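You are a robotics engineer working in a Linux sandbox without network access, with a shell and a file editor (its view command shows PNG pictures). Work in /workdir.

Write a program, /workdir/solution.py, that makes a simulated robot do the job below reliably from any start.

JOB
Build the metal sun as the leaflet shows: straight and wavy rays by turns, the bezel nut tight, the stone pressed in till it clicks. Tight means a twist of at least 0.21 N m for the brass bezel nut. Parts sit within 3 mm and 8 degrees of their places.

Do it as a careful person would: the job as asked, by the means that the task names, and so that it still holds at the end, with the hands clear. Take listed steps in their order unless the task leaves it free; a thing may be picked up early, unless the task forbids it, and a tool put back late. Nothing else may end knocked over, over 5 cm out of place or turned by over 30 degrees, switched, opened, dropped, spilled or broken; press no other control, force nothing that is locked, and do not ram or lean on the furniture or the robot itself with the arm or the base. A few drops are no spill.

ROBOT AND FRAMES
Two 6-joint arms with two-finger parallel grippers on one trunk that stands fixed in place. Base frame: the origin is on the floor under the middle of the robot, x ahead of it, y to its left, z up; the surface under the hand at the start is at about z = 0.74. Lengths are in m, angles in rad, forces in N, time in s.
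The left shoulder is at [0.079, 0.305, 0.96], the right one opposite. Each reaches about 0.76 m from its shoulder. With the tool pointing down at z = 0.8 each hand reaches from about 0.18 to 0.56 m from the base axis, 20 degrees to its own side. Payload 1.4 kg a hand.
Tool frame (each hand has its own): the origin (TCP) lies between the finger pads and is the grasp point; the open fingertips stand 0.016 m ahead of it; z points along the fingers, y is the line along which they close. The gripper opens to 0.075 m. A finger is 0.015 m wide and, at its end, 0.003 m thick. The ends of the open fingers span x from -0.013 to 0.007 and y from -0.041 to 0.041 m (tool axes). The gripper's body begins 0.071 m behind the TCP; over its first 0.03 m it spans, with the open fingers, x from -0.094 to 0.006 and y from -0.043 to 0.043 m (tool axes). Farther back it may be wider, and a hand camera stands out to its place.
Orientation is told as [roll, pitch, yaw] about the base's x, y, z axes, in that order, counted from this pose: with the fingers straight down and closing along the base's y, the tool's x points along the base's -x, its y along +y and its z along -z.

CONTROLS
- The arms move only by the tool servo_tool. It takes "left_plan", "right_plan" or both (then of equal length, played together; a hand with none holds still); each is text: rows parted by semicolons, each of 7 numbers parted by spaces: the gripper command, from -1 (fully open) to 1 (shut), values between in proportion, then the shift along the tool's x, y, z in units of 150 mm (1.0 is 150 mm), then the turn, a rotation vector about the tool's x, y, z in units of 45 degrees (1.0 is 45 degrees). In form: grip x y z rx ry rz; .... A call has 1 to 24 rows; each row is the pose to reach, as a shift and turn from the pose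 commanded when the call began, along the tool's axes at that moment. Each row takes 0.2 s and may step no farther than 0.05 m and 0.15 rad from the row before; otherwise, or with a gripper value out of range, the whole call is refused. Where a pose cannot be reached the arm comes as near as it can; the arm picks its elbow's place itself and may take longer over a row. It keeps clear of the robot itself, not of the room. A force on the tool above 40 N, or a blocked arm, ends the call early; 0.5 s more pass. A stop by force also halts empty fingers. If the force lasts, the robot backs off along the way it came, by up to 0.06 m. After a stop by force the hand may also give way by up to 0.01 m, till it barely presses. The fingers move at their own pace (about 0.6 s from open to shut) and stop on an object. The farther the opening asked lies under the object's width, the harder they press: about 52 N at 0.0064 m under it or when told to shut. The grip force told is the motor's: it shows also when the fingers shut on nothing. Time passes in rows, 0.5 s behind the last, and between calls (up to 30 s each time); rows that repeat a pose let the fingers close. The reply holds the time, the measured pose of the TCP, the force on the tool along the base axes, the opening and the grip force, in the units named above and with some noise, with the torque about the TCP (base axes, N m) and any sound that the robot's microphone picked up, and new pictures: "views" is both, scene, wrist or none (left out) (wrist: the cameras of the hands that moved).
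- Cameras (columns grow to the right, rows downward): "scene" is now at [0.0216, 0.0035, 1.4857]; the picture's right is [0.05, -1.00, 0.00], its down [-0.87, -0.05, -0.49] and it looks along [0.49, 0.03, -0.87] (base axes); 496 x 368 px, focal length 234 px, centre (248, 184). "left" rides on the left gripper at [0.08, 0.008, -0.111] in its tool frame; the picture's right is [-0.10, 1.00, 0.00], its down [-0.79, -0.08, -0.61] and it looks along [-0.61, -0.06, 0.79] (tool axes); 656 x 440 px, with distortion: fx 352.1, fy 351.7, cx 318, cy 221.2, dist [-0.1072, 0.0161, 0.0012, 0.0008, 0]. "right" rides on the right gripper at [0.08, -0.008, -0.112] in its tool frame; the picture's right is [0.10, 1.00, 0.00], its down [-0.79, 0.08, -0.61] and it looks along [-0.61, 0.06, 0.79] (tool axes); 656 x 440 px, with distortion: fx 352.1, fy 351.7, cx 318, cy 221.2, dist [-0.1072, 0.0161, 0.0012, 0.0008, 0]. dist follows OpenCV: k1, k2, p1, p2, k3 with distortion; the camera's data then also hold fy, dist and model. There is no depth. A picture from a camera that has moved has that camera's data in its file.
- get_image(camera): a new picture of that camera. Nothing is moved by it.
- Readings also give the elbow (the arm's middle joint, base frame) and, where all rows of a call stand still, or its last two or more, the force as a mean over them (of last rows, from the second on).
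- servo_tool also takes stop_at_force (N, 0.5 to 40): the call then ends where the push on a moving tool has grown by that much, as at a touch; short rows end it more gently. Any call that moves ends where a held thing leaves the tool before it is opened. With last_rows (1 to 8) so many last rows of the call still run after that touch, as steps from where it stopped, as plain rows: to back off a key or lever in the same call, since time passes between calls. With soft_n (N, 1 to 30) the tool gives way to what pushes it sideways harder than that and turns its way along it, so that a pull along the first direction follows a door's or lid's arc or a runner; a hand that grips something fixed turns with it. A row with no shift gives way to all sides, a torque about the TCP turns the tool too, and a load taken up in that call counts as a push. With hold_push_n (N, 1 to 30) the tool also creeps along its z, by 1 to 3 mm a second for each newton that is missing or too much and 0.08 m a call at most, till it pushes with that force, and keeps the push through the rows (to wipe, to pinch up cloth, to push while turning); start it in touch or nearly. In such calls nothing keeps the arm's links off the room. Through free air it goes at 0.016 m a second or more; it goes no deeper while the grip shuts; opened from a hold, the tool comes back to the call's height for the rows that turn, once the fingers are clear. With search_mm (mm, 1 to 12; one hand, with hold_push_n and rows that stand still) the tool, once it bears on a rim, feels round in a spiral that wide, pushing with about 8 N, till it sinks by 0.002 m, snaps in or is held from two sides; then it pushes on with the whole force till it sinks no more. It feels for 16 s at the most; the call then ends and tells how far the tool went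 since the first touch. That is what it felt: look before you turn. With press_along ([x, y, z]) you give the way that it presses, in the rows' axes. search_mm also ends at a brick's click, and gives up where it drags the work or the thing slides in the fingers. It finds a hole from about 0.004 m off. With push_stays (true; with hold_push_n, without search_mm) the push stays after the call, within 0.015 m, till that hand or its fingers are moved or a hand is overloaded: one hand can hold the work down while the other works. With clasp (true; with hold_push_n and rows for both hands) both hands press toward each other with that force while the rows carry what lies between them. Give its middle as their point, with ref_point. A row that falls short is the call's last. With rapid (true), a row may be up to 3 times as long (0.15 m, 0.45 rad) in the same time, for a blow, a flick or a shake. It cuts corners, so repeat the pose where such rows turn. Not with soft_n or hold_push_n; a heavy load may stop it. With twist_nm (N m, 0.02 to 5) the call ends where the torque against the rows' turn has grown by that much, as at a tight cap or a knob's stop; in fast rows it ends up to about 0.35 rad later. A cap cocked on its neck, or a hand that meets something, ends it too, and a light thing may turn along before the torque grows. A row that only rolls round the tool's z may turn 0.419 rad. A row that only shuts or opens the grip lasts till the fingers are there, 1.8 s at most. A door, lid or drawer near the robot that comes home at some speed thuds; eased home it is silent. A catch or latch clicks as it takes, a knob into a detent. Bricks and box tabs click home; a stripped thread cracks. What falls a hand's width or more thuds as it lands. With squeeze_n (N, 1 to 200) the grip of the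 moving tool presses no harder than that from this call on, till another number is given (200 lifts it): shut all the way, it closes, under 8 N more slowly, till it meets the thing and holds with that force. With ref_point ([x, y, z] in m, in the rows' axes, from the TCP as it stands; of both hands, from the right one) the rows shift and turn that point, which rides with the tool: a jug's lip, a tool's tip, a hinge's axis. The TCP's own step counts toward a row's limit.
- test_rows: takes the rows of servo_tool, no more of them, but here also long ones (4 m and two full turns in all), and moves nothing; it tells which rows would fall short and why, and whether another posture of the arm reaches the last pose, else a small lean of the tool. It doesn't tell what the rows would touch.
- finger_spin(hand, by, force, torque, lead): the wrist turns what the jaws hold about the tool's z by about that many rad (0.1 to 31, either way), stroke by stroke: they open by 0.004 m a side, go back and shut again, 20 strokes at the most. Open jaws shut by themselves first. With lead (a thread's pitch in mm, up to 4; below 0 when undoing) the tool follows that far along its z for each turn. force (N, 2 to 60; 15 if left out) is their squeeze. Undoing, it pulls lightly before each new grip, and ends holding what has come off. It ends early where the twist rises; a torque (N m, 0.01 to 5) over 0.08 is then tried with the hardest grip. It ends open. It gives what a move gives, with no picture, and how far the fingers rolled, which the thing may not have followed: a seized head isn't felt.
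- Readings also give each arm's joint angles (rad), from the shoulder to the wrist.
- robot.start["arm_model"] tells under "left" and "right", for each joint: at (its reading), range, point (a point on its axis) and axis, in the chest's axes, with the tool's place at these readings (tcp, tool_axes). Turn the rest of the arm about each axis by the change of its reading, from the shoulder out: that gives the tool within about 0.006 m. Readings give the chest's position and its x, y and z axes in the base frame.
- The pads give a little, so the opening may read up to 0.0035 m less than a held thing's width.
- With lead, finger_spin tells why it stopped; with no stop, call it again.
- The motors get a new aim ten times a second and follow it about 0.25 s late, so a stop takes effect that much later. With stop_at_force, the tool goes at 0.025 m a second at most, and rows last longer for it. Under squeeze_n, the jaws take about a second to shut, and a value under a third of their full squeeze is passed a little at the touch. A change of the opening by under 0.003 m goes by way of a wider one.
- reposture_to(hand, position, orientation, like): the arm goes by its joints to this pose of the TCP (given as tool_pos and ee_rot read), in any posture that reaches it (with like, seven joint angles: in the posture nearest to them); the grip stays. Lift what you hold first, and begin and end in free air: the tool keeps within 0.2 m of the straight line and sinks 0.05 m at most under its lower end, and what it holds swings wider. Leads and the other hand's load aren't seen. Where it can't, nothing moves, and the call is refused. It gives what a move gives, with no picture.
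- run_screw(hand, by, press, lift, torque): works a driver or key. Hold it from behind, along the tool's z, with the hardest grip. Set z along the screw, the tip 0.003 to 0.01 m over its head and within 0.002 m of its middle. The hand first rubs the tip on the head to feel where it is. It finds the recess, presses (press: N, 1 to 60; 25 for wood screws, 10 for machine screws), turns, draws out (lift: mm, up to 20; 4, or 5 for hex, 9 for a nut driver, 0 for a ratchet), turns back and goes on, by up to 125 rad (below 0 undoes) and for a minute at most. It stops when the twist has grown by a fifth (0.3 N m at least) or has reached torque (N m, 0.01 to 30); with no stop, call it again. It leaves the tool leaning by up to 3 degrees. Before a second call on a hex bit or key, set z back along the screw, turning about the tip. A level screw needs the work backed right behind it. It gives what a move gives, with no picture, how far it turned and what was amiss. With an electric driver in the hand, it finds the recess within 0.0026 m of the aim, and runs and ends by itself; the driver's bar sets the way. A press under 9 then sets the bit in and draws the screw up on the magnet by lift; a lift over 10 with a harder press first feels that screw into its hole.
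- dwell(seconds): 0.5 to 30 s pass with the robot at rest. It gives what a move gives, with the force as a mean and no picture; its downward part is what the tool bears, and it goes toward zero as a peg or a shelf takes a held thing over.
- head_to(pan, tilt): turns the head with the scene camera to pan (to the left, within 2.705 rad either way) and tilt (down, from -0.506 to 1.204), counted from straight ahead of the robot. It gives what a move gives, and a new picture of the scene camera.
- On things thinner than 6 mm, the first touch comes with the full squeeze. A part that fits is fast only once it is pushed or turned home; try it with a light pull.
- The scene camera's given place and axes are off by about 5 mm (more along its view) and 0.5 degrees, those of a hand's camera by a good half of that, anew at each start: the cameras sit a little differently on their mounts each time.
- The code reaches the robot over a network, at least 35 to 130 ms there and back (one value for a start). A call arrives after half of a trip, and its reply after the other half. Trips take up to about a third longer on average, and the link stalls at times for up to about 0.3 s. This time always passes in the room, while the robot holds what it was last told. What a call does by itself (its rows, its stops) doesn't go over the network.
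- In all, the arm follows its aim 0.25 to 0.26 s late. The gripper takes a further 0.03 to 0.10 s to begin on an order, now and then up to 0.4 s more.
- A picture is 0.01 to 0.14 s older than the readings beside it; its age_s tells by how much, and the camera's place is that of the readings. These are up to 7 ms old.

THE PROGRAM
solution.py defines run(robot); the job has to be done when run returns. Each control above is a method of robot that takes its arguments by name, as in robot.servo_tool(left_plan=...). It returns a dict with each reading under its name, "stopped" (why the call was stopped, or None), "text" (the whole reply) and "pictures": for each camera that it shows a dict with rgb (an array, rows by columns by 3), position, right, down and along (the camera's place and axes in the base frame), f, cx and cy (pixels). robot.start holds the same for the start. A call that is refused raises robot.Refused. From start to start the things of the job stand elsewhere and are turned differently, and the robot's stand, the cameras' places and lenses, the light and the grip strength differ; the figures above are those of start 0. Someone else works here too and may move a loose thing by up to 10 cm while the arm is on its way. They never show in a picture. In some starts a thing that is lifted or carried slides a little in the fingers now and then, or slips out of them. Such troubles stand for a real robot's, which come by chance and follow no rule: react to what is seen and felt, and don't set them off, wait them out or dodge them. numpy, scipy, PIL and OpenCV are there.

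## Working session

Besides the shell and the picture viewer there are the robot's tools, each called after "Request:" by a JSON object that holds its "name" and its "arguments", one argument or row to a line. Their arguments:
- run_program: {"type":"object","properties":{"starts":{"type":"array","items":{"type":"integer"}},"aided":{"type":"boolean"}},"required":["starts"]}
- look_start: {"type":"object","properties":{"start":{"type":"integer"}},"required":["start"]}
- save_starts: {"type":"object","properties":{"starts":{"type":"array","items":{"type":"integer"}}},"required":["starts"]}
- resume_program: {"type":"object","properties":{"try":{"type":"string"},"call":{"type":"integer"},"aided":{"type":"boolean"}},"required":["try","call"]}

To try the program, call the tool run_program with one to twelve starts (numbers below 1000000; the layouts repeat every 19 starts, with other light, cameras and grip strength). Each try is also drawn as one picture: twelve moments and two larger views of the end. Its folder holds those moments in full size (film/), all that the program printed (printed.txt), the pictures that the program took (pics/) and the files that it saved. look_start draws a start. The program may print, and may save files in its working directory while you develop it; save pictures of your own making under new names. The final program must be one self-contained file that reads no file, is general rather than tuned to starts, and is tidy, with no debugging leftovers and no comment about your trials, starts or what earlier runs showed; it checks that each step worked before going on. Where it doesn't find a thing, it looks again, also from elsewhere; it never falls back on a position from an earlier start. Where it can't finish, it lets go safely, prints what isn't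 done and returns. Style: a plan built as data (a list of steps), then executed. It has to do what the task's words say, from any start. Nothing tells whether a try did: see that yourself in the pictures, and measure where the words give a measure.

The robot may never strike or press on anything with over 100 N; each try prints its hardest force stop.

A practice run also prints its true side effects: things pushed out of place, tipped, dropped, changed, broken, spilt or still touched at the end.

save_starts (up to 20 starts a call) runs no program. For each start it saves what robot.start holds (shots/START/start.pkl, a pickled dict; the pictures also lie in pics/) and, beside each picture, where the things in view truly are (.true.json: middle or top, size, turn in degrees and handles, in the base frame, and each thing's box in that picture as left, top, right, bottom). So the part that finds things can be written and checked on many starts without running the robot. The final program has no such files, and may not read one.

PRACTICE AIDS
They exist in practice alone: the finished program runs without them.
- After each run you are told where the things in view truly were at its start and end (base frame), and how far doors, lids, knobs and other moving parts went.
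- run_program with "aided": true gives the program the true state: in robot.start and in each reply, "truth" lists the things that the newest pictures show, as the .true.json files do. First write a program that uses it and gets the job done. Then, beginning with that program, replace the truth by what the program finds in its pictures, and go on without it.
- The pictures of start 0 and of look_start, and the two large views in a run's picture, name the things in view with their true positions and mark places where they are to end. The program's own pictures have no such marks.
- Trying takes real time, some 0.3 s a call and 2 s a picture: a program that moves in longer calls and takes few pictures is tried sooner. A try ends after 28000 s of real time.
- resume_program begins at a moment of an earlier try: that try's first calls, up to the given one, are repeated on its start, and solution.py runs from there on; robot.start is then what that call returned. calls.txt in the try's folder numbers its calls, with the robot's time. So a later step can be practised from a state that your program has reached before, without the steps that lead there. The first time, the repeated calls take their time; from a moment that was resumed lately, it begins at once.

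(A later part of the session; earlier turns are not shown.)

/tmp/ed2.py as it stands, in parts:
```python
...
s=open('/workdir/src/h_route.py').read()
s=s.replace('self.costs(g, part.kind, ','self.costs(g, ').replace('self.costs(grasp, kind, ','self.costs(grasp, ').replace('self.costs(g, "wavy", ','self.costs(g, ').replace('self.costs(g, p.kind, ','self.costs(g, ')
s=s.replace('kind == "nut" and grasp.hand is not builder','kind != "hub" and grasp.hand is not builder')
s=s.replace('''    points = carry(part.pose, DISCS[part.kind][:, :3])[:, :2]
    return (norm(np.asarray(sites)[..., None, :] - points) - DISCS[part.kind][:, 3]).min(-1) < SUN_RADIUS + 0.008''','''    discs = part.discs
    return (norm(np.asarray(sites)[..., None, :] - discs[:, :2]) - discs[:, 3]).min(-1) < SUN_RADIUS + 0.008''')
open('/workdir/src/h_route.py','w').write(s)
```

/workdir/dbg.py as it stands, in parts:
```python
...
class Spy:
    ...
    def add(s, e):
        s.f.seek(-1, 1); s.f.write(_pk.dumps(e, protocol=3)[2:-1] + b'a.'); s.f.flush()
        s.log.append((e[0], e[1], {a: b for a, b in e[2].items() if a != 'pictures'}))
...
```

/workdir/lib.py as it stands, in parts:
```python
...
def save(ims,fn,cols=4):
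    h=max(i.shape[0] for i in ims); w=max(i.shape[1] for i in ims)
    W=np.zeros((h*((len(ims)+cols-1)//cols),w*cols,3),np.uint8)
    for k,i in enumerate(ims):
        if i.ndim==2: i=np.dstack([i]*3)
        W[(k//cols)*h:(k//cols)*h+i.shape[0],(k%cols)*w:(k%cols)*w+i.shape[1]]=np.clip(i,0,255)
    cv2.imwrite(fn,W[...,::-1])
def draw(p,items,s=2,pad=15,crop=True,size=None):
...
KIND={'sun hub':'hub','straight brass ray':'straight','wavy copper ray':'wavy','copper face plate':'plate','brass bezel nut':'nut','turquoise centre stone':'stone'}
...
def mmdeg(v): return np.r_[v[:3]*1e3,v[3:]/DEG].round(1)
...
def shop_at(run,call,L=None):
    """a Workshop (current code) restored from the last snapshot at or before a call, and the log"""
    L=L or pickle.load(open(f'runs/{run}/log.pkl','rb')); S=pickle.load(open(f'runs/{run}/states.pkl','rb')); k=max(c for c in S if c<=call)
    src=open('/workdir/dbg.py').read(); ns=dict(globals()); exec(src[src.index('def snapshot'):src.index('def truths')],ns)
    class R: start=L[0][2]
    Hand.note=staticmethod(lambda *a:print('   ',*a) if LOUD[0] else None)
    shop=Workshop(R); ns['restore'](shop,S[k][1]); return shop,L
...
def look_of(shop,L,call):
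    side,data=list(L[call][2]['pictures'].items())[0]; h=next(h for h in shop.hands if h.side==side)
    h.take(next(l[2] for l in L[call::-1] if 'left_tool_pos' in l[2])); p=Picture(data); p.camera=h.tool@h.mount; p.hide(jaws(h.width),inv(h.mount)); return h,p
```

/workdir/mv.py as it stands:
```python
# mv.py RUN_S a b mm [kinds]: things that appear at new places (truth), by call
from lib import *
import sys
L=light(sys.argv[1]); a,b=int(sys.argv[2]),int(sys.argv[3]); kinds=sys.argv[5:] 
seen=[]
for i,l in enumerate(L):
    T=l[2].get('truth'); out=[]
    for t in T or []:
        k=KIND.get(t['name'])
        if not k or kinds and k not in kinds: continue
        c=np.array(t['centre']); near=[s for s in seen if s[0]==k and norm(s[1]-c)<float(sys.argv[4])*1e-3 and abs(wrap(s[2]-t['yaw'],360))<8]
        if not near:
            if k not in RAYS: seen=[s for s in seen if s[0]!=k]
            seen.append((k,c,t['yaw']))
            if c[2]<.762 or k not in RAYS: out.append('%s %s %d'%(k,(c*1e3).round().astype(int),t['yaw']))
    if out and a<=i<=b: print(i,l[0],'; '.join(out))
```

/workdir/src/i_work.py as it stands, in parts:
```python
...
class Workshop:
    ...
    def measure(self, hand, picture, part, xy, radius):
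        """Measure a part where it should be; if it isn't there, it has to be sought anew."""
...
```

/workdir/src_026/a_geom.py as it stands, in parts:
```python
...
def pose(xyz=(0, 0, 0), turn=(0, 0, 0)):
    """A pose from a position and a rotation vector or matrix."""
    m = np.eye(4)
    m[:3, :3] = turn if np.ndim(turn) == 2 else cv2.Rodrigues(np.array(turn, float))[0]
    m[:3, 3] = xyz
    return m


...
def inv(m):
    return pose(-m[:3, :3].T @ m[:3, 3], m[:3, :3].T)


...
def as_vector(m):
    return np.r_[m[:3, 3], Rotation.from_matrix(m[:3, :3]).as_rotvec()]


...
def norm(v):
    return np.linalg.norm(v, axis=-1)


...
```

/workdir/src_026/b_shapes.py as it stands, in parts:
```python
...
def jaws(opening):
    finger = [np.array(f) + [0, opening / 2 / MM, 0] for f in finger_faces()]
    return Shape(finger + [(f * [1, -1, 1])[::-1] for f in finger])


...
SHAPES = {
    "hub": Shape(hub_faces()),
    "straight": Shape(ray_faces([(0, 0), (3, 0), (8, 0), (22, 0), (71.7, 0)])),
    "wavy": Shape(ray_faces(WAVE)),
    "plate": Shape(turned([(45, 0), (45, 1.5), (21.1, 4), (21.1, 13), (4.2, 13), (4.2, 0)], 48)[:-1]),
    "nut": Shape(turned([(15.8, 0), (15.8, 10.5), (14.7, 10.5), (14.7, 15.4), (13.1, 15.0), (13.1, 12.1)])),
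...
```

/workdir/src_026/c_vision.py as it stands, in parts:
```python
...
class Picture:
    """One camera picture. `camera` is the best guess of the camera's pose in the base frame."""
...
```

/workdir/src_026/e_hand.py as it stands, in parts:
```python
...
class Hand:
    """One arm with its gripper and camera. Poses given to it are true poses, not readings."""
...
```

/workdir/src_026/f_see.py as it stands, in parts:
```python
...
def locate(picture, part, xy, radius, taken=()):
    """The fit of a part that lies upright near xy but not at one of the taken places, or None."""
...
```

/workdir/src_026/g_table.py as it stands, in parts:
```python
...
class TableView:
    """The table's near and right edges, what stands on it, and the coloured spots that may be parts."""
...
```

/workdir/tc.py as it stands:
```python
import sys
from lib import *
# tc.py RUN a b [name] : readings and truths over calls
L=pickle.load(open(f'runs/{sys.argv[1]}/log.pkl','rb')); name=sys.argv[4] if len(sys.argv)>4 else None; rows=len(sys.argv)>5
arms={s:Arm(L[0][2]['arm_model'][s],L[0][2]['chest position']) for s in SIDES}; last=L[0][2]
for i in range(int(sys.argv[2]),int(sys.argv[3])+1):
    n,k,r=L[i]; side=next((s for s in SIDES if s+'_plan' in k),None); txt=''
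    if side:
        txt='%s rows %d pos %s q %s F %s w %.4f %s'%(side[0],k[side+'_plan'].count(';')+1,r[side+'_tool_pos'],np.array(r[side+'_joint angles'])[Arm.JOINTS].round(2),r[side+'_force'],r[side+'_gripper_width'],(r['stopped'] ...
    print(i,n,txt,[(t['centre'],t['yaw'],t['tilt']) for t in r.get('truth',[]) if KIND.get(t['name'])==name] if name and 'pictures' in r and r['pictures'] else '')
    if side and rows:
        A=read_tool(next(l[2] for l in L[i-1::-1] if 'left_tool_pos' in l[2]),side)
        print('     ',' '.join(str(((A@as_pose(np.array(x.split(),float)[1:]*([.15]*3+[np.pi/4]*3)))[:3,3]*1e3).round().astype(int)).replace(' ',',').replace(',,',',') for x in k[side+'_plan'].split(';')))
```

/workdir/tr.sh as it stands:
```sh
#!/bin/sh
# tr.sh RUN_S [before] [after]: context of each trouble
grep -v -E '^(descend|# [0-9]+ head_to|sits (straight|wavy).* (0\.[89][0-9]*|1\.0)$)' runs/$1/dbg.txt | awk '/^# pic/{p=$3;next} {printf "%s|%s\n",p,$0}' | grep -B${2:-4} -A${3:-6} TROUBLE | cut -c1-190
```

```bash
cd /workdir && grep -E "^# pic|head_to" runs/026_start33/dbg.txt | awk '{print $2,$3,$4}' | awk '$1+0>=355 && $1+0<=380 || $2+0>=355 && $2+0<=380' | head; ./py mv.py 026_start33 330 430 6 straight wavy; cat pv.py; sed -n 1,223p src/c_vision.py
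```

```text
pic 357 
367 head_to None
pic 370 
pic 373 
pic 377 
pic 380 
346 servo_tool straight [641 428 747] -121
347 servo_tool straight [418 479 758] -81
348 servo_tool straight [419 480 745] -81
360 servo_tool straight [413 477 751] -81
361 servo_tool straight [419 481 745] -91
import sys
from lib import *
# pv.py scale cols RUN:callno ...
sc=float(sys.argv[1]); cols=int(sys.argv[2]); ims=[]; cache={}
for a in sys.argv[3:]:
    if ':' in a: run,a=a.split(':')
    if run not in cache: cache[run]=pickle.load(open(sorted(glob.glob(f'runs/{run.replace("_","_start")}'))[-1]+'/log.pkl','rb'))
    L=cache[run]
    im=cv2.resize(list(L[int(a)][2]['pictures'].values())[0]['rgb'],None,fx=sc,fy=sc,interpolation=cv2.INTER_AREA if sc<1 else cv2.INTER_CUBIC); cv2.putText(im,run+':'+a,(3,14),0,.5,(255,0,255),1); ims.append(im)
save(ims,'v/a.png',cols)


# ---------------------------------------------------------------- pictures

@dataclass
class Fit:
    pose: np.ndarray      # of the thing, in the camera's frame
    weight: np.ndarray    # information matrix, for steps in the thing's frame
    score: float          # how many edge pixels agree
    share: float          # the share of the unhidden model edges that was found

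    @property
    def merit(self):
        return self.score * self.share


class Picture:
    """One camera picture. `camera` is the best guess of the camera's pose in the base frame."""

    def __init__(self, data):
        self.rgb = np.ascontiguousarray(data["rgb"])
        self.focal = np.array([data["f"], data.get("fy", data["f"])])
        self.centre = np.array([data["cx"], data["cy"]])
        self.dist = data.get("dist", (0,) * 5)
        axes = np.transpose([data["right"], data["down"], data["along"]])
        self.camera = pose(data["position"], Rotation.from_matrix(axes).as_matrix())
        self.hidden = np.zeros(self.rgb.shape[:2], np.uint8)    # what the hand and its load cover
        self.known = self.hidden.copy()                         # what is accounted for
        self.edges = self.find_edges()

    def project(self, points):
        depth = np.maximum(points[..., 2], 1e-3)
        x, y = (np.clip(points[..., i] / depth, -2, 2) for i in (0, 1))
        k1, k2, p1, p2, k3 = self.dist
        r2 = x * x + y * y
        gain = 1 + r2 * (k1 + r2 * (k2 + r2 * k3))
        return np.stack([x * gain + 2 * p1 * x * y + p2 * (r2 + 2 * x * x),
                         y * gain + p1 * (r2 + 2 * y * y) + 2 * p2 * x * y], -1) * self.focal + self.centre

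    def slid_to(self, where, height):
        """A pose (base frame) moved along its line of sight to this height."""
        towards = self.camera[:3, 3] - where[:3, 3]
        return shift(*(towards * (height - where[2, 3]) / towards[2])) @ where

    def find_edges(self):
        """Sub-pixel colour edges: places, normals and weights."""
        size, angle = gradients(self.rgb)
        v, u = np.indices(size.shape, np.float32)
        nu, nv = np.cos(angle), np.sin(angle)
        before, after = (cv2.remap(size, u + s * nu, v + s * nv, cv2.INTER_LINEAR) for s in (-1, 1))
        k = (size > before) & (size >= after) & (size > max(2.0, 2.5 * np.median(size)))
        k[:2] = k[-2:] = k[:, :2] = k[:, -2:] = False
        offset = 0.5 * (before[k] - after[k]) / (before[k] + after[k] - 2 * size[k])
        normals = np.c_[nu[k], nv[k]]
        return np.c_[u[k], v[k]] + offset[:, None] * normals, normals, np.minimum(size[k] / 10, 1)

    def shows(self, pixels):
        u, v = np.round(pixels).astype(int).T
        rows, cols = self.hidden.shape
        inside = (u > 1) & (v > 1) & (u < cols - 2) & (v < rows - 2)
        return inside & (self.hidden[v.clip(0, rows - 1), u.clip(0, cols - 1)] == 0)

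    def mask(self, shape, where, margin):
        """The pixels that a shape (posed in the camera's frame) covers."""
        mask = fill(self.hidden.shape, self.project(carry(where, shape.triangles)))
        return cv2.dilate(mask, cv2.getStructuringElement(cv2.MORPH_ELLIPSE, (2 * margin + 1,) * 2))

    def hide(self, shape, where):
        self.hidden |= self.mask(shape, where, 3)

    def explain(self, shape, where):
        """Leave out the edges and the colour of a known thing, so that what lies on it stands out."""
        pixels = self.project(carry(where, shape.points[shape.edges_seen(inv(where)[:3, 3])]))
        blue = cv2.dilate(np.uint8(colour_match(self.rgb.astype(np.float32), "stone") > 0), np.ones((5, 5)))
        u, v = np.round(self.edges[0]).astype(int).T
        keep = (cKDTree(pixels).query(self.edges[0])[0] > 2.0) | (blue[v, u] > 0) & (shape is not SHAPES["stone"])
        self.edges = tuple(values[keep] for values in self.edges)
        self.known |= self.mask(shape, where, 1)

    def pair_edges(self, shape, where, samples, reach):
        """Pair each edge pixel with a model sample that is near and runs the same way."""
        places, normals, weights = self.edges
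        points = carry(where, shape.points[samples])
        pixels = self.project(points)
        along = (self.project(points + 1e-4 * shape.tangents[samples] @ where[:3, :3].T) - pixels) @ [1, 1j]
        along = np.exp(1j * np.angle(along))
        near = np.flatnonzero(((places > pixels.min(0) - reach) & (places < pixels.max(0) + reach)).all(1))
        near = near[self.shows(places[near])]
        distance, j = cKDTree(pixels, balanced_tree=False).query(places[near], k=6, distance_upper_bound=reach + 2)
        j = np.minimum(j, len(samples) - 1)
        step = ((places[near] @ [1, 1j])[:, None] - (pixels @ [1, 1j])[j]) / along[j]
        square = np.abs(((normals[near] @ [1, 1j])[:, None] / along[j]).imag) > 0.9
        cost = np.abs(step.imag) + 0.1 * np.abs(step.real)
        cost[np.isinf(distance) | (np.abs(step.real) > 2.2) | ~square] = 100
        good = cost.min(1, initial=100) < reach
        j, near = j[good, cost[good].argmin(1)], near[good]
        return samples[j], places[near], np.c_[-along[j].imag, along[j].real], weights[near]

    def fit(self, shape, guess, spread, reaches=(8, 6, 4, 3, 2, 1.5, 1.2), behind=()):
        """Fit a shape's edges; spread holds the guess's deviations, or its covariance.

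        `behind` lists (shape, pose) of things that may hide some of the edges.
        """
        where, prior = guess, np.linalg.inv(spread if np.ndim(spread) == 2 else np.diag(np.square(spread)))
        for i, reach in enumerate(reaches):
            if i % 3 == 0:
                samples = shape.edges_seen(inv(where)[:3, 3])
                for other, there in behind:
                    points = carry(inv(there) @ where, shape.points[samples])
                    samples = samples[~other.hides(inv(there)[:3, 3], points)]
                if len(samples) < 10:
                    return Fit(guess, np.zeros((6, 6)), 0.0, 0.0)
            j, places, across, weights = self.pair_edges(shape, where, samples, reach)
            for _ in range(2):
                points = carry(where, shape.points[j])
                pixels = self.project(points)
                miss = ((places - pixels) * across).sum(1)
                slope = ((self.project(points + 1e-5 * where[:3, :3].T[:, None]) - pixels) * across).sum(2).T / 1e-5
                slope = np.c_[slope, np.cross(shape.points[j], slope)]
                trust = weights / (1 + (3 * miss / reach) ** 2) * (0.6 / reach) ** 2
                weight = slope.T @ (slope * trust[:, None])
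                pull = slope.T @ (trust * miss) + prior @ as_vector(inv(where) @ guess)
                where = where @ as_pose(np.linalg.solve(weight + prior, pull))
        pixels = self.project(carry(where, shape.points[samples]))
        pixels, close = pixels[self.shows(pixels)], places[np.abs(miss) < 0.9]
        found = (cKDTree(close).query(pixels)[0] < 2).sum() if len(close) else 0
        return Fit(where, weight, (weights * np.exp(-2 * miss ** 2)).sum(), found / max(len(pixels), 30))

    def from_above(self, frame, x, y, image=None):
        """The picture, or an image like it, laid on the plane z = 0 of a frame, with its rows along y."""
        grid = np.stack([*np.meshgrid(x, y), np.zeros((len(y), len(x)))], -1)
        pixels = self.project(carry(inv(self.camera) @ frame, grid)).astype(np.float32)
        return cv2.remap(self.rgb if image is None else image, pixels, None, cv2.INTER_LINEAR).astype(np.float32)

    def evidence(self, kind, plane, steps):
        """Three charts of a plane: how well the colour suits a kind of part, and which way edges run (two)."""
        image = self.from_above(plane, steps, steps)
        fresh = self.from_above(plane, steps, steps, np.float32(self.hidden | self.known * (kind != "stone") == 0))
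        marks, (u, v) = np.zeros(self.hidden.shape, np.float32), np.round(self.edges[0]).astype(int).T
        marks[v, u] = self.edges[2] * (self.hidden[v, u] == 0)
        strength, angle = self.from_above(plane, steps, steps, cv2.dilate(marks, None)), gradients(image)[1]
        runs = cv2.GaussianBlur(np.dstack([np.cos(2 * angle), np.sin(2 * angle)]) * -strength[..., None], (0, 0), 1)
        return np.dstack([colour_match(image, kind) * fresh, 2 * runs])

    def search(self, kind, shape, attitudes, xy, radius, height=0.0, by_edges=False):
        """The likeliest distinct poses (base frame) of a shape that rests near xy in one of these attitudes."""
        middle = (shape.corners.min(0) + shape.corners.max(0)) / 2 * (kind in RAYS)
        size = norm(shape.corners - middle).max()
        cell = MM if radius + size < 0.1 else 1.5 * MM
        half, play = int(size / cell) + 14, int(radius / cell)
        plane = on_table(xy, height=height + 6 * MM)
        evidence = self.evidence(kind, plane, np.arange(-half - play, half + play + 1) * cell)
        eye, found = (inv(plane) @ self.camera)[:3, 3], []
        for attitude in attitudes:
            place = attitude @ pose(-middle)
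            place[2, 3] -= carry(place, shape.corners)[:, 2].min() + 6 * MM
            template = imprint(shape, place, eye, half, cell, by_edges)
            scores = cv2.matchTemplate(evidence[..., :template.shape[2]], template, cv2.TM_CCORR)
            for _ in range(2):
                _, score, _, peak = cv2.minMaxLoc(scores)
                found.append((score, plane @ shift(*(np.array(peak) - play) * cell) @ place))
                cv2.circle(scores, peak, int(0.02 / cell), -2, -1)
        distinct = []
        for score, place in sorted(found, key=lambda f: -f[0])[:60]:
            steps = [as_vector(inv(place) @ other) for other in distinct]
            if score > 0.5 and all(norm(s[:3]) > 0.012 or norm(s[3:]) > 0.3 for s in steps):
                distinct.append(place)
        return distinct


def gradients(rgb):
    """The steepness of the colour's change at each pixel, and its direction."""
    channels = np.array([[0.33, 0.4, 0.27], [0.55, 0.15, -0.7], [0.7, -0.9, 0.2]], np.float32)
    image = cv2.GaussianBlur(rgb.astype(np.float32), (0, 0), 0.7) @ channels.T
    gx, gy = cv2.Scharr(image, -1, 1, 0) / 32, cv2.Scharr(image, -1, 0, 1) / 32
    xx, yy, xy = (gx * gx).sum(2), (gy * gy).sum(2), (gx * gy).sum(2)
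    return np.sqrt(0.5 * (xx + yy + np.hypot(xx - yy, 2 * xy))), 0.5 * np.arctan2(2 * xy, xx - yy)


def fill(size, triangles):
    mask = np.zeros(size, np.uint8)
    for triangle in np.round(triangles * 16).astype(np.int32):
        cv2.fillConvexPoly(mask, triangle, 1, shift=4)
    return mask


def imprint(shape, place, eye, half, cell, with_edges):
    """What a shape adds to the charts of Picture.evidence, as a template."""
    def cast(points):
        points = carry(place, points)
        return (eye[:2] + (points[..., :2] - eye[:2]) * eye[2] / (eye[2] - points[..., 2:])) / cell + half

    body = fill((2 * half + 1,) * 2, cast(shape.triangles)).astype(np.float32)
    ring = cv2.dilate(body, np.ones((9, 9))) - body
    template = np.dstack([body / body.sum() - ring / ring.sum()] + [0 * body] * 2 * with_edges)
    if with_edges:
        k = shape.edges_seen(carry(inv(place), eye))
        cells = cast(shape.points[k])
        angle = bearing(cast(shape.points[k] + 1e-4 * shape.tangents[k]) - cells)
        u, v = np.round(cells).astype(int).clip(0, 2 * half).T
        np.add.at(template[..., 1:], (v, u), heading(2 * angle).T / len(k))
    return template


def balanced(image):
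    """The image with the grey table made neutral, and the table's brightness."""
    grey = (image.min(2) > 45) & (np.ptp(image, axis=2) < 0.2 * image.max(2))
    table = np.median(image[grey], axis=0) if grey.sum() > 100 else np.full(3, 150.0)
    return image * (table.mean() / table).astype(np.float32), table.mean()


def colour_match(image, kind):
    """From 1 where the colour suits the part to -1 on the table; 0 where it can't be told."""
    image, level = balanced(image)
    warmth = (image[..., 0] - image[..., 2]) / (image.sum(2) + 20)
    if kind == "stone":
        match = np.clip((-warmth - 0.12) / 0.06, -1, 1)
    else:
        match = np.clip((warmth - 0.07) / 0.05, -1, 1)
        glint = image.mean(2) > min(1.25 * level, 245)
        match[glint] = np.maximum(match[glint], 0.3)
    match[image.max(2) < 25] = 0
    return match
```

```bash
cd /workdir && ./py pv.py 1 2 026_33:367 370 373 357
```

```text
(no output)
```

View /workdir/v/a.png

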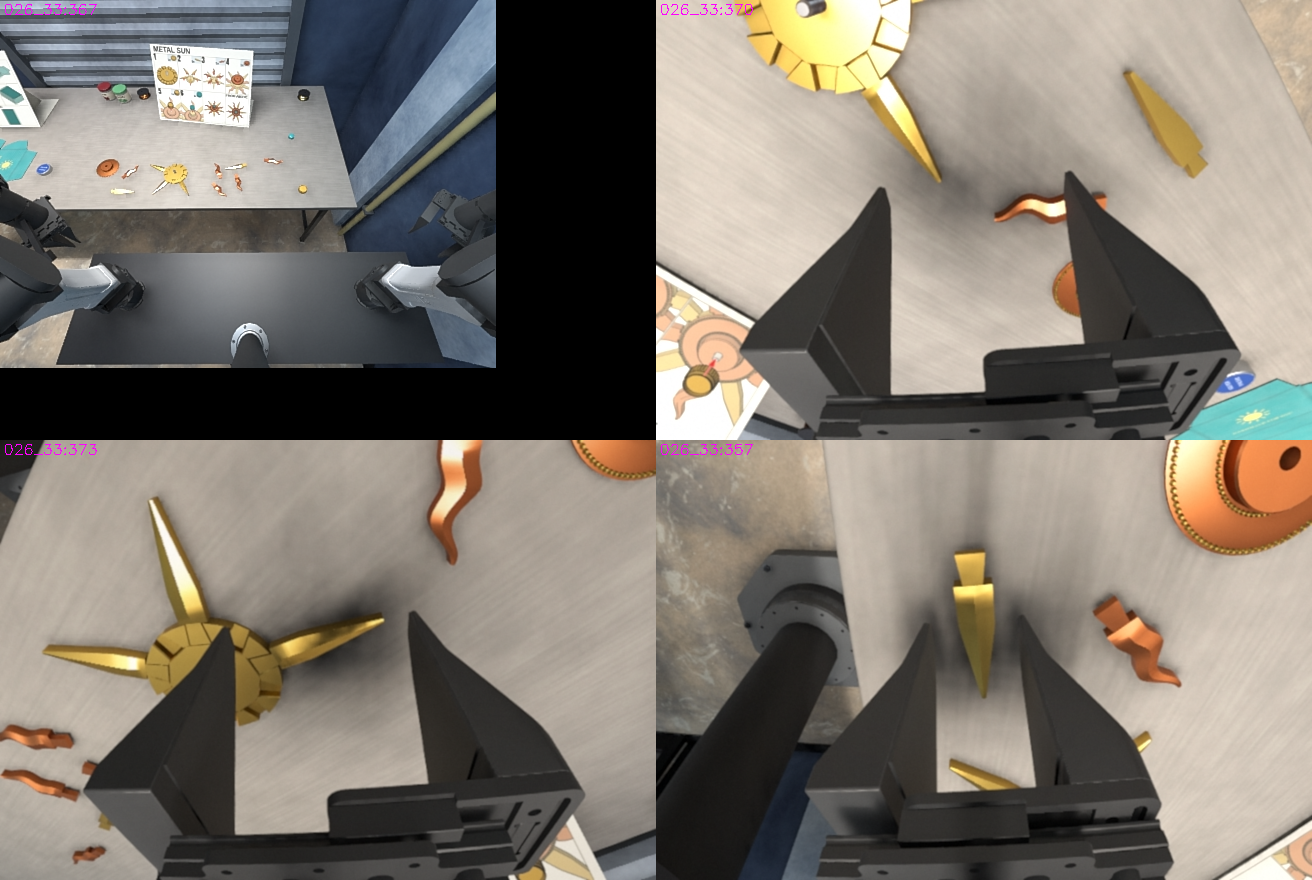

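```bash
cd /workdir && cat > t38.py <<'EOF'
from lib import *
import sys
# for every head picture with truth: which true loose parts aren't covered by a spot of their kind
tot=0
for d in sum((sorted(glob.glob('runs/%s'%r)) for r in sys.argv[1:]),[]):
    L=pickle.load(open(d+'/log.pkl','rb')); last=None; rep=set()
    for i,(n,k,r) in enumerate(L):
        if n!='head_to' or 'truth' not in r: continue
        p=Picture(r['pictures']['scene'])
        blobs=[]; g=TableView.guess
        def spy(self,points,*c):
            k=g(self,points,*c); blobs.append((points,np.array(c),k)); return k
        TableView.guess=spy; V=TableView(p,np.zeros(2)); TableView.guess=g
        for t in r['truth']:
            kind=KIND.get(t['name'])
            if not kind or t['centre'][2]>.765: continue
            tot+=1; c=np.array(t['centre'][:2])
            if not any(kind in s.kinds and norm(s.points-c).min()<.02 for s in V.spots):
                key=(kind,tuple((c*50).round()))
                if key in rep: continue
                rep.add(key)
                b=[(len(P),col.round(2),k) for P,col,k in blobs if norm(P-c).min()<.02]
                print(d,i,kind,c,t['yaw'],'near %.3f'%V.near,b)
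    del L
print(tot)
EOF
timeout 550 ./py t38.py '026_start3[0-7]'
```

```text
runs/026_start33 367 straight [0.419 0.481] -91.0 near 0.348 [(174, array([1.1 , 1.12, 1.07], dtype=float32), [])]
runs/026_start36 73 wavy [ 0.521 -0.124] -73.0 near 0.300 [(391, array([0.86, 0.88, 0.84], dtype=float32), [])]
runs/026_start36 73 stone [ 0.483 -0.153] 11.0 near 0.300 [(391, array([0.86, 0.88, 0.84], dtype=float32), [])]
2457
```

```bash
cd /workdir && sh tr.sh 026_start36 8 3 | grep -v dwell | head -150
```

```text
58|site left [0.48 0.14]
62|measure l straight [386.7 216.3 739.6  -0.    0.   14.8] 0.94
62|take l straight 0 0.0 0.018 0.0173
62|carry [0.883 0.021 0.    0.   ]
71|measure l straight [380.1 500.8 741.2  -0.    0.   80.3] 0.9
71|survey 12 [ 0.7 -0.4] ['stone', 'wavy']
71|TROUBLE the stone has been moved
71|===== set the hub where it can be worked on 73
71|survey 12 [ 0.7 -2.8] ['stone', 'wavy']
--
189|MISS [ 0.6 -0.3  8.7 -0.3  0.2  0.2]
189|SUNK 0.5 0 8.7 7.3 [-0.4, 0.4, 3.0]
195|sun [-1.9  1.8  1.8 -0.1  0.2  0.2] 0.99 1559
198|sun [ 1.1  1.5  0.3 -0.1 -0.1 -0.3] 0.98 1884
198|===== put a straight ray into pocket 3 198
198|survey 11 [-0.8 -4.5] ['stone', 'wavy']
198|TROUBLE a place on the table can't be looked at
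198|===== put a straight ray into pocket 3 201
198|survey 11 [-1.3 -4.3] ['stone', 'wavy']
198|TROUBLE a place on the table can't be looked at
198|===== put a straight ray into pocket 3 202
198|survey 11 [-1.3 -4.2] ['stone', 'wavy']
198|TROUBLE a place on the table can't be looked at
198|===== put a straight ray into pocket 3 203
198|survey 11 [-1.3 -4.2] ['stone', 'wavy']
198|TROUBLE a place on the table can't be looked at
198|===== put a straight ray into pocket 3 204
198|survey 11 [-1.5 -4.2] ['stone', 'wavy']
198|TROUBLE a place on the table can't be looked at
198|===== put a straight ray into pocket 3 205
198|survey 11 [-1.2 -4.3] ['stone', 'straight', 'wavy']
--
218|ADOPT stone [ 487.2 -151.6  739.7   -0.4    0.1 -100. ] 0  
222|measure l wavy [356.   65.8 739.8  -0.   -0.  -54.4] 0.92
222|take l wavy 0 0.0 0.02 0.0196
222|carry [ 1.225  0.041 -0.05   0.   ]
233|measure l wavy [497.4 358.9 740.6   0.    0.   78. ] 0.91
233|survey 11 [ 0.1 -2.7] ['stone', 'wavy']
233|TROUBLE the stone has been moved
233|===== put a straight ray into pocket 3 235
233|survey 11 [-0.1 -3.3] ['stone', 'wavy']
--
296|astray? wavy 81 0.80 [724. -48. 754.] 80 | 77 0.81 [721. -50. 751.] 80 | 64 0.63 [751. -39. 759.] 81 | 59 0.65 [748. -41. 757.] 79
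296|ADOPT wavy [723.8 -48.4 753.9 -79.1 -17.   15. ] 81 astray 
302|astray? stone 168 0.95 [ 488. -154.  740.] 0 | 168 0.95 [ 488. -154.  740.] 0 | 168 0.95 [ 487. -152.  741.] 0 | 168 0.95 [ 487. -152.  741.] 0
302|ADOPT stone [ 487.8 -154.4  740.2    0.7   -0.2  120. ] 1  
302|TROUBLE the wavy ray lies out of reach
302|===== put a straight ray into pocket 5 302
302|survey 10 [-0.3 -3.3] ['stone', 'wavy']
310|astray? wavy 82 0.83 [721. -51. 754.] 80 | 80 0.83 [722. -48. 753.] 80 | 63 0.64 [750. -39. 758.] 81 | 48 0.54 [748. -41. 759.] 83
310|ADOPT wavy [721.1 -50.6 753.5 -78.7 -16.7  15.8] 80 astray 
316|astray? stone 157 0.93 [ 487. -154.  740.] 0 | 150 0.92 [ 488. -151.  740.] 1 | 150 0.92 [ 488. -151.  740.] 1 | 149 0.92 [ 488. -151.  740.] 1
316|ADOPT stone [ 487.4 -153.6  739.7    0.8    0.    40. ] 1  
316|TROUBLE the wavy ray lies out of reach
316|===== put a straight ray into pocket 5 316
316|survey 10 [-0.  -3.2] ['stone', 'wavy']
324|astray? wavy 45 0.61 [756. -36. 751.] 84 | 44 0.56 [751. -40. 755.] 83 | 27 0.43 [717. -45. 758.] 95 | 24 0.50 [733. -46. 751.] 81
324|ADOPT wavy [ 756.5  -36.   751.1   19.4 -109.1 -119.6] 84 astray 
330|astray? stone 157 0.94 [ 487. -155.  740.] 0 | 157 0.94 [ 487. -155.  740.] 0 | 156 0.93 [ 487. -155.  740.] 0 | 156 0.93 [ 487. -155.  740.] 0
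330|ADOPT stone [ 487.4 -154.7  739.5    0.9   -0.3  100. ] 1  
330|TROUBLE the wavy ray lies out of reach
330|===== put a straight ray into pocket 5 330
330|survey 10 [ 0.1 -3.2] ['stone', 'wavy']
338|astray? wavy 79 0.85 [723. -48. 752.] 80 | 77 0.79 [720. -51. 750.] 80 | 64 0.66 [752. -38. 757.] 80 | 47 0.57 [748. -31. 761.] 100
338|ADOPT wavy [722.9 -47.9 752.5 -79.1 -16.6  15.8] 80 astray 
344|astray? stone 158 0.93 [ 487. -152.  741.] 0 | 158 0.93 [ 487. -152.  741.] 0 | 158 0.93 [ 487. -152.  741.] 0 | 158 0.93 [ 487. -152.  741.] 0
344|ADOPT stone [ 486.7 -152.2  740.6    0.7   -0.3  180. ] 0  
344|TROUBLE the wavy ray lies out of reach
344|===== put a straight ray into pocket 5 344
344|survey 10 [-0.2 -3.3] ['stone', 'wavy']
352|astray? wavy 79 0.84 [724. -48. 752.] 81 | 77 0.84 [723. -50. 753.] 80 | 68 0.67 [751. -39. 757.] 81 | 55 0.63 [750. -41. 758.] 81
352|ADOPT wavy [724.2 -48.4 752.  -80.2 -16.6  15.3] 82 astray 
358|astray? stone 160 0.93 [ 488. -154.  740.] 0 | 160 0.93 [ 488. -154.  740.] 0 | 159 0.93 [ 488. -154.  740.] 0 | 159 0.93 [ 488. -154.  740.] 0
358|ADOPT stone [ 487.6 -154.1  739.8    0.7    0.2   40. ] 1  
358|TROUBLE the wavy ray lies out of reach
358|===== put a straight ray into pocket 5 358
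358|survey 10 [-0.3 -3.6] ['stone', 'wavy']
--
462|ADOPT stone [ 484.2 -155.   740.3    1.3   -0.1   60. ] 1  
465|measure r straight [ 686.8 -126.6  740.2   -0.1    0.    37.9] 1.0
465|take r straight 45 0.0 0.018 0.0173
465|carry [10.18   0.032  0.2    0.001]
475|measure r straight [386.2 -75.3 739.7  -0.   -0.   41.6] 0.98
475|survey 8 [ 2.3 -1.8] ['stone', 'wavy']
475|TROUBLE the stone has been moved
475|===== put a straight ray into pocket 9 477
475|survey 8 [ 2.2 -2. ] ['stone', 'wavy']
--
485|ADOPT wavy [ 512.2 -103.8  741.6    0.6    1.3  -71.4] 1  
485|astray? stone 63 0.70 [ 483. -153.  746.] 23 | 60 0.64 [ 484. -155.  740.] 0 | 60 0.64 [ 484. -155.  740.] 0 | 59 0.63 [ 484. -155.  740.] 0
485|ADOPT stone [ 482.6 -152.8  746.    23.5    0.1    0. ] 23 astray 
488|measure astray stone [ 486.2 -153.2  745.8   23.1    0.5    0.1] 0.89
488|take r stone 0 0.0 0.0258 0.0241
488|put away stone 0 [ 463. -200.  740.    0.    0.   18.]
488|carry [1.106 0.027 0.05  0.003]
488|TROUBLE the stone has slipped out of the fingers
488|===== put a straight ray into pocket 9 493
488|# 494 servo_tool stopped in row 1 (right hand): the held thing left the tool; the commanded pose is now the measured one {}
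488|TROUBLE the right arm was stopped in row 1 (right hand): the held thing left the tool; the commanded pose is now the measured one
488|===== put a straight ray into pocket 9 494
488|survey 10 [ 1.5 -2.6] ['stone']
```

```bash
cd /workdir && ./py pv.py 1 3 026_36:73 201 293 296 485 488; sh tr.sh 026_start37 14 4 | grep -v dwell | sed -n '/bezel nut/,$p' | head -70
```

```text
729|===== start the bezel nut on the stud 729
729|survey 3 [ 0.4 -1.8] []
734|measure r nut [ 315.8 -245.7  740.     0.1   -0.  -107.8] 0.79
734|# 737 servo_tool stopped in row 6 (right hand): the force on the tool passed its limit at 40 N (the readings are from after the stop); the commanded pose is now the measured one {}
734|TROUBLE the right arm was stopped in row 6 (right hand): the force on the tool passed its limit at 40 N (the readings are from after the stop); the commanded pose is now the measured one
734|===== start the bezel nut on the stud 737
734|survey 3 [ 0.4 -1.8] []
743|TROUBLE the bezel nut isn't where it should be
743|===== start the bezel nut on the stud 743
743|survey 3 [ 0.4 -1.8] ['nut']
753|astray? nut 131 0.79 [ 306. -241.  758.] 89 | 130 0.79 [ 306. -241.  758.] 89 | 36 0.39 [ 304. -241.  760.] 62 | 34 0.51 [ 303. -240.  761.] 145
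753|ADOPT nut [ 305.8 -241.1  757.5   47.4  -95.1  -96.1] 90 astray 
757|measure astray nut [ 306.1 -236.9  757.5   47.3  -94.3  -96.4] 0.78
757|# 758 servo_tool None {'right hand out of reach, approached as far as the arm can': "row 1 (row 1: the arm would meet the robot's body; short by 0.022 m and 0.035 rad)"}
757|# 759 reposture_to None {}
757|# 760 servo_tool None {'right hand out of reach, approached as far as the arm can': "row 1 (row 1: the arm would meet the robot's body; short by 0.017 m and 0.035 rad)"}
757|# 761 reposture_to None {}
757|# 762 servo_tool None {'right hand out of reach, approached as far as the arm can': "row 1 (row 1: the arm would meet the robot's body; short by 0.014 m and 0.035 rad)"}
757|# 763 reposture_to None {}
757|# 764 servo_tool None {'right hand out of reach, approached as far as the arm can': "row 4 (row 4: the arm would meet the robot's body; short by 0.005 m and 0.0 rad)"}
757|# 765 reposture_to None {}
757|take r nut -38 0.0 0.0316 0.0
757|TROUBLE the fingers didn't close on the bezel nut
757|===== start the bezel nut on the stud 766
757|survey 3 [ 0.4 -1.8] ['nut']
```

View /workdir/v/a.png

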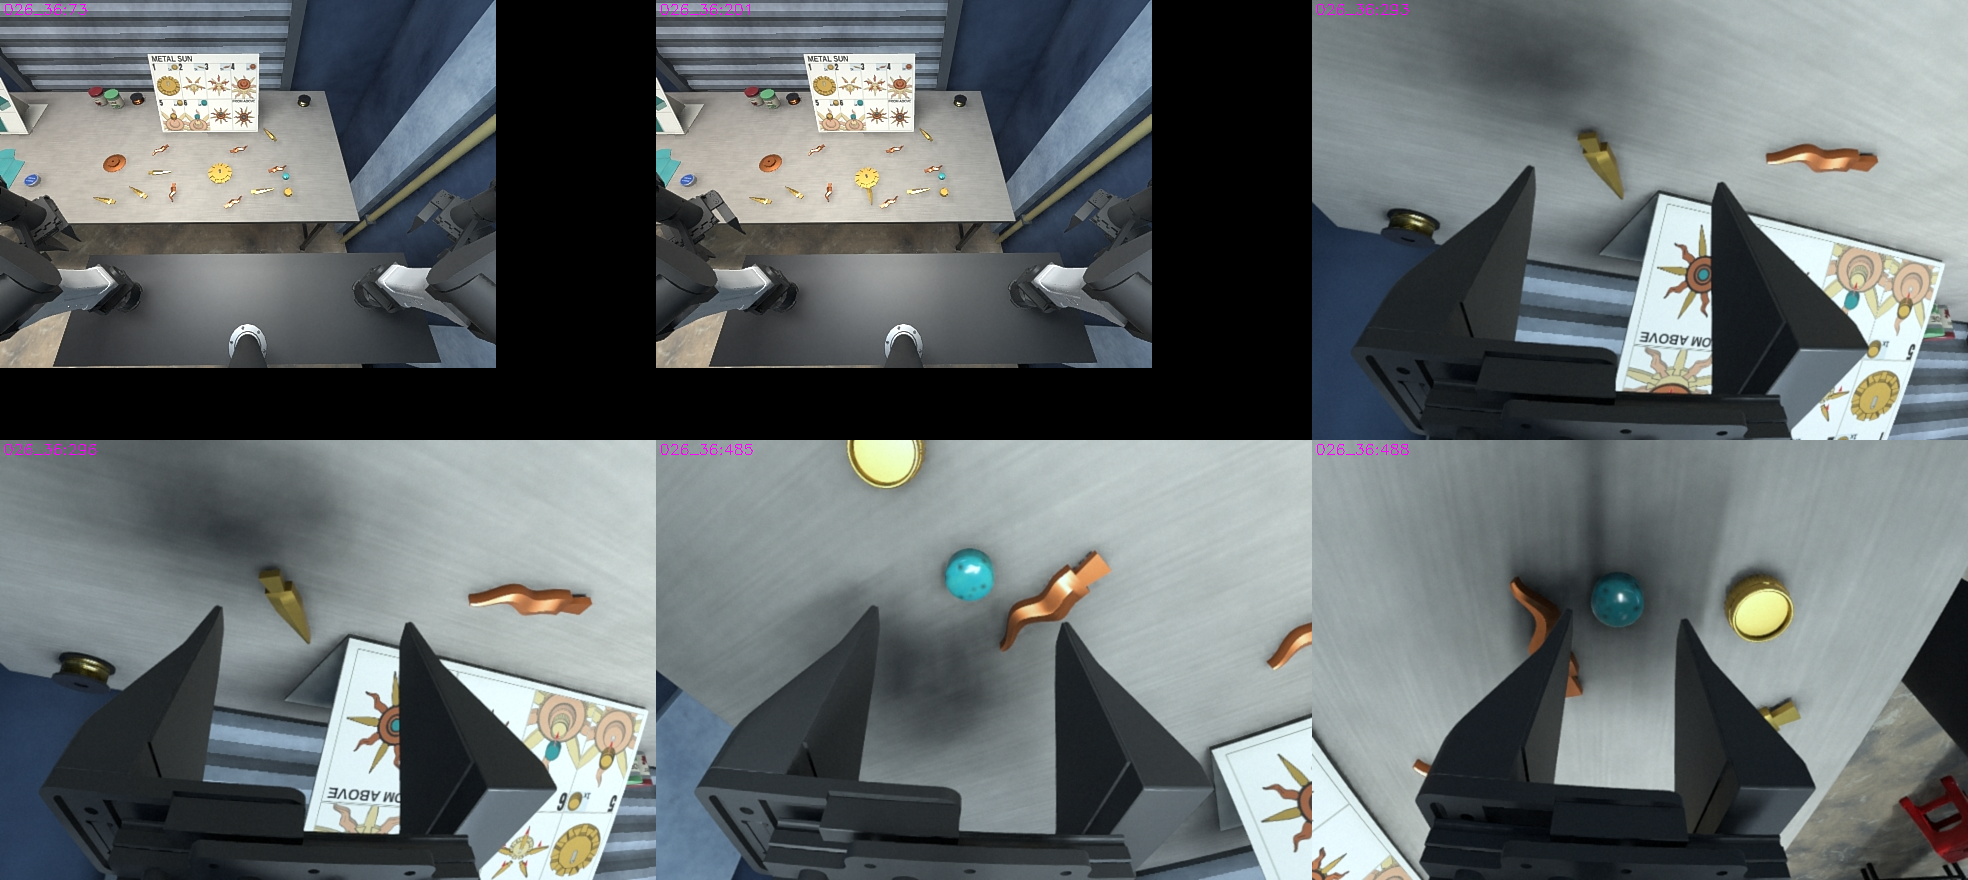

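```bash
cd /workdir && ./py mv.py 026_start37 0 800 2 nut; ./py tc.py 026_start37 730 738 nut | cut -c1-220; ./py pv.py 1 3 026_37:734 743 757
```

```text
0 start nut [ 387 -420  748] -65
86 servo_tool nut [ 384 -420  756] -65
87 servo_tool nut [ 310 -243  764] -173
88 servo_tool nut [ 310 -242  748] -173
737 servo_tool nut [ 294 -232  755] -126
766 servo_tool nut [ 291 -243  755] -125
785 servo_tool nut [ 290 -245  767] -126
786 servo_tool nut [ 309 -228  764] 89
787 servo_tool nut [ 313 -223  754] 89
788 servo_tool nut [ 313 -224  748] 87
789 servo_tool nut [ 311 -223  748] 86
730 servo_tool r rows 10 pos [0.1695, -0.4293, 0.9534] q [-0.87 -0.22  2.12  1.24  1.58  0.04] F [1.5, -1.1, 1.7] w 0.0750  
731 head_to  [([0.31, -0.242, 0.748], -173.0, 0)]
732 servo_tool r rows 24 pos [0.3169, -0.2473, 0.7858] q [ 0.3   0.4   2.2   0.56  1.56 -0.63] F [0.6, -1.1, 0.8] w 0.0500  
733 dwell  
734 get_image  [([0.31, -0.242, 0.748], -173.0, 0)]
735 servo_tool r rows 9 pos [0.3187, -0.2488, 0.7699] q [ 0.29  0.44  2.21  0.5   1.57 -0.64] F [0.1, 0.8, 15.1] w 0.0500  
736 servo_tool r rows 9 pos [0.3179, -0.2478, 0.7701] q [ 0.31  0.44  2.22  0.49  1.58 -0.63] F [0.0, -0.9, 22.5] w 0.0500  
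737 servo_tool r rows 9 pos [0.3012, -0.247, 0.7552] q [ 0.32  0.48  2.26  0.46  1.57 -0.62] F [-0.4, 0.0, 0.8] w 0.0500 stopped in row 6 (right hand): the force on the tool passed  
738 servo_tool r rows 24 pos [0.1761, -0.4072, 0.9395] q [-0.73 -0.23  2.2   1.21  1.58 -0.  ] F [0.3, 0.6, -1.7] w 0.0500  
```

View /workdir/v/a.png

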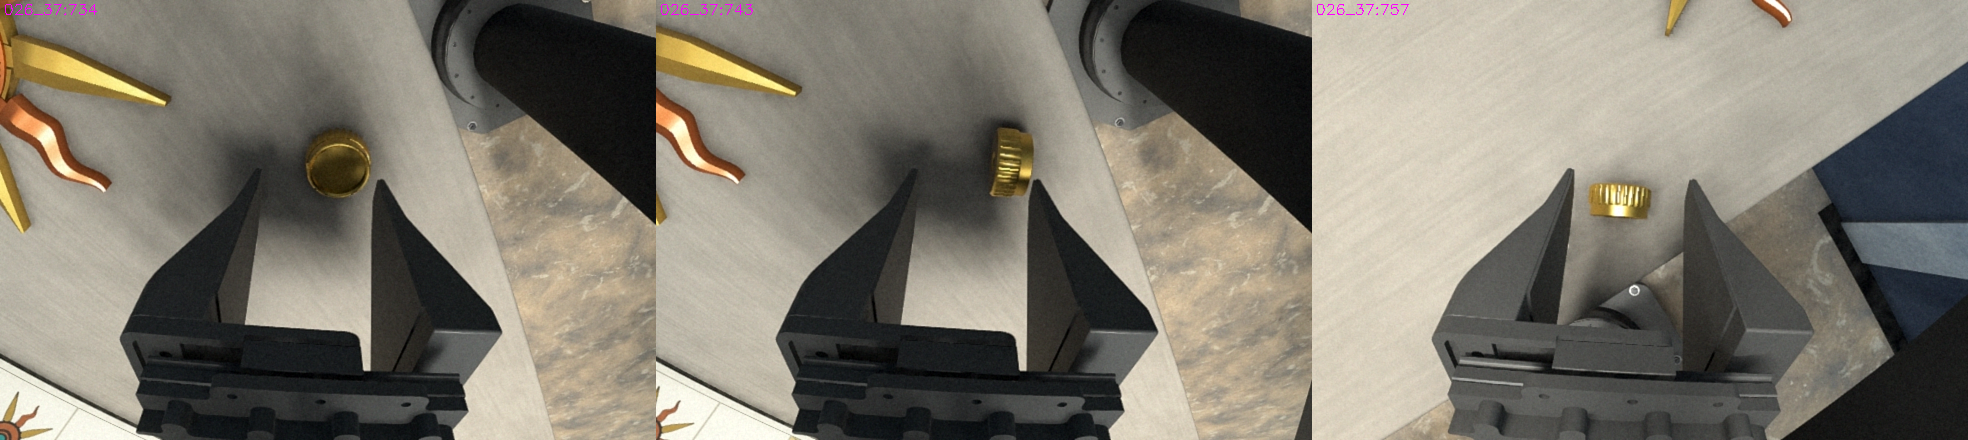

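```bash
cd /workdir && grep -A8 '^# pic 734' runs/026_start37/dbg.txt | cut -c1-150; cat > t39.py <<'EOF'
from lib import *
shop,L=shop_at('026_start37',734)
h,p=look_of(shop,L,734)
print('tool',mmdeg(as_vector(h.tool)),'mount',mmdeg(as_vector(h.mount)),mmdeg(as_vector(Hand.MOUNTS['right'])))
print('nut before',shop.nut.pose[:3,3])
fit=locate(p,shop.nut,shop.nut.xy,.04); print(fit.share,fit.score,mmdeg(as_vector(h.mount@fit.pose)))
measure(h,p,shop.nut,shop.nut.xy,.04)
print('tool',mmdeg(as_vector(h.tool)),'nut in tool',mmdeg(as_vector(inv(h.tool)@shop.nut.pose)))
save([draw(p,[(SHAPES['nut'],inv(p.camera)@shop.nut.pose),(jaws(h.width),inv(h.mount))],crop=False)],'v/a.png',1)
EOF
./py t39.py
```

```text
# pic 734
measure r nut [ 315.8 -245.7  740.     0.1   -0.  -107.8] 0.79
descend [ 8.8 -8.  11.4 -0.4 -0.7 -0.4] [ 21.  17.  19. -32.  -6.  15.]
descend [ 8.2 -6.5 11.3 -1.2 -1.  -0.1] [ 31.  35.  35. -50. -23.  23.]
# 737 servo_tool stopped in row 6 (right hand): the force on the tool passed its limit at 40 N (the readings are from after the stop); the commanded p
TROUBLE the right arm was stopped in row 6 (right hand): the force on the tool passed its limit at 40 N (the readings are from after the stop); the co
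===== start the bezel nut on the stud 737
# 740 head_to None {}
survey 3 [ 0.4 -1.8] []
tool [ 323.2 -251.5  786.1  -81.2  160.3   -0.1] mount [  82.3   -8.6 -116.4  -30.7  -27.7   81. ] [  80.3   -7.7 -111.3  -30.6  -27.7   81.1]
nut before [ 0.316 -0.245  0.74 ]
0.7953890489913544 308.9715541561426 [  -0.1    9.6   46.1 -177.3   28.8   -0.2]
    measure r nut [ 315.8 -245.7  740.     0.1   -0.  -107.8] 0.79
tool [ 323.4 -251.5  786.2  -81.1  160.3   -0.1] nut in tool [  0.1   9.6  46.1 177.4 -28.9  -0.4]
```

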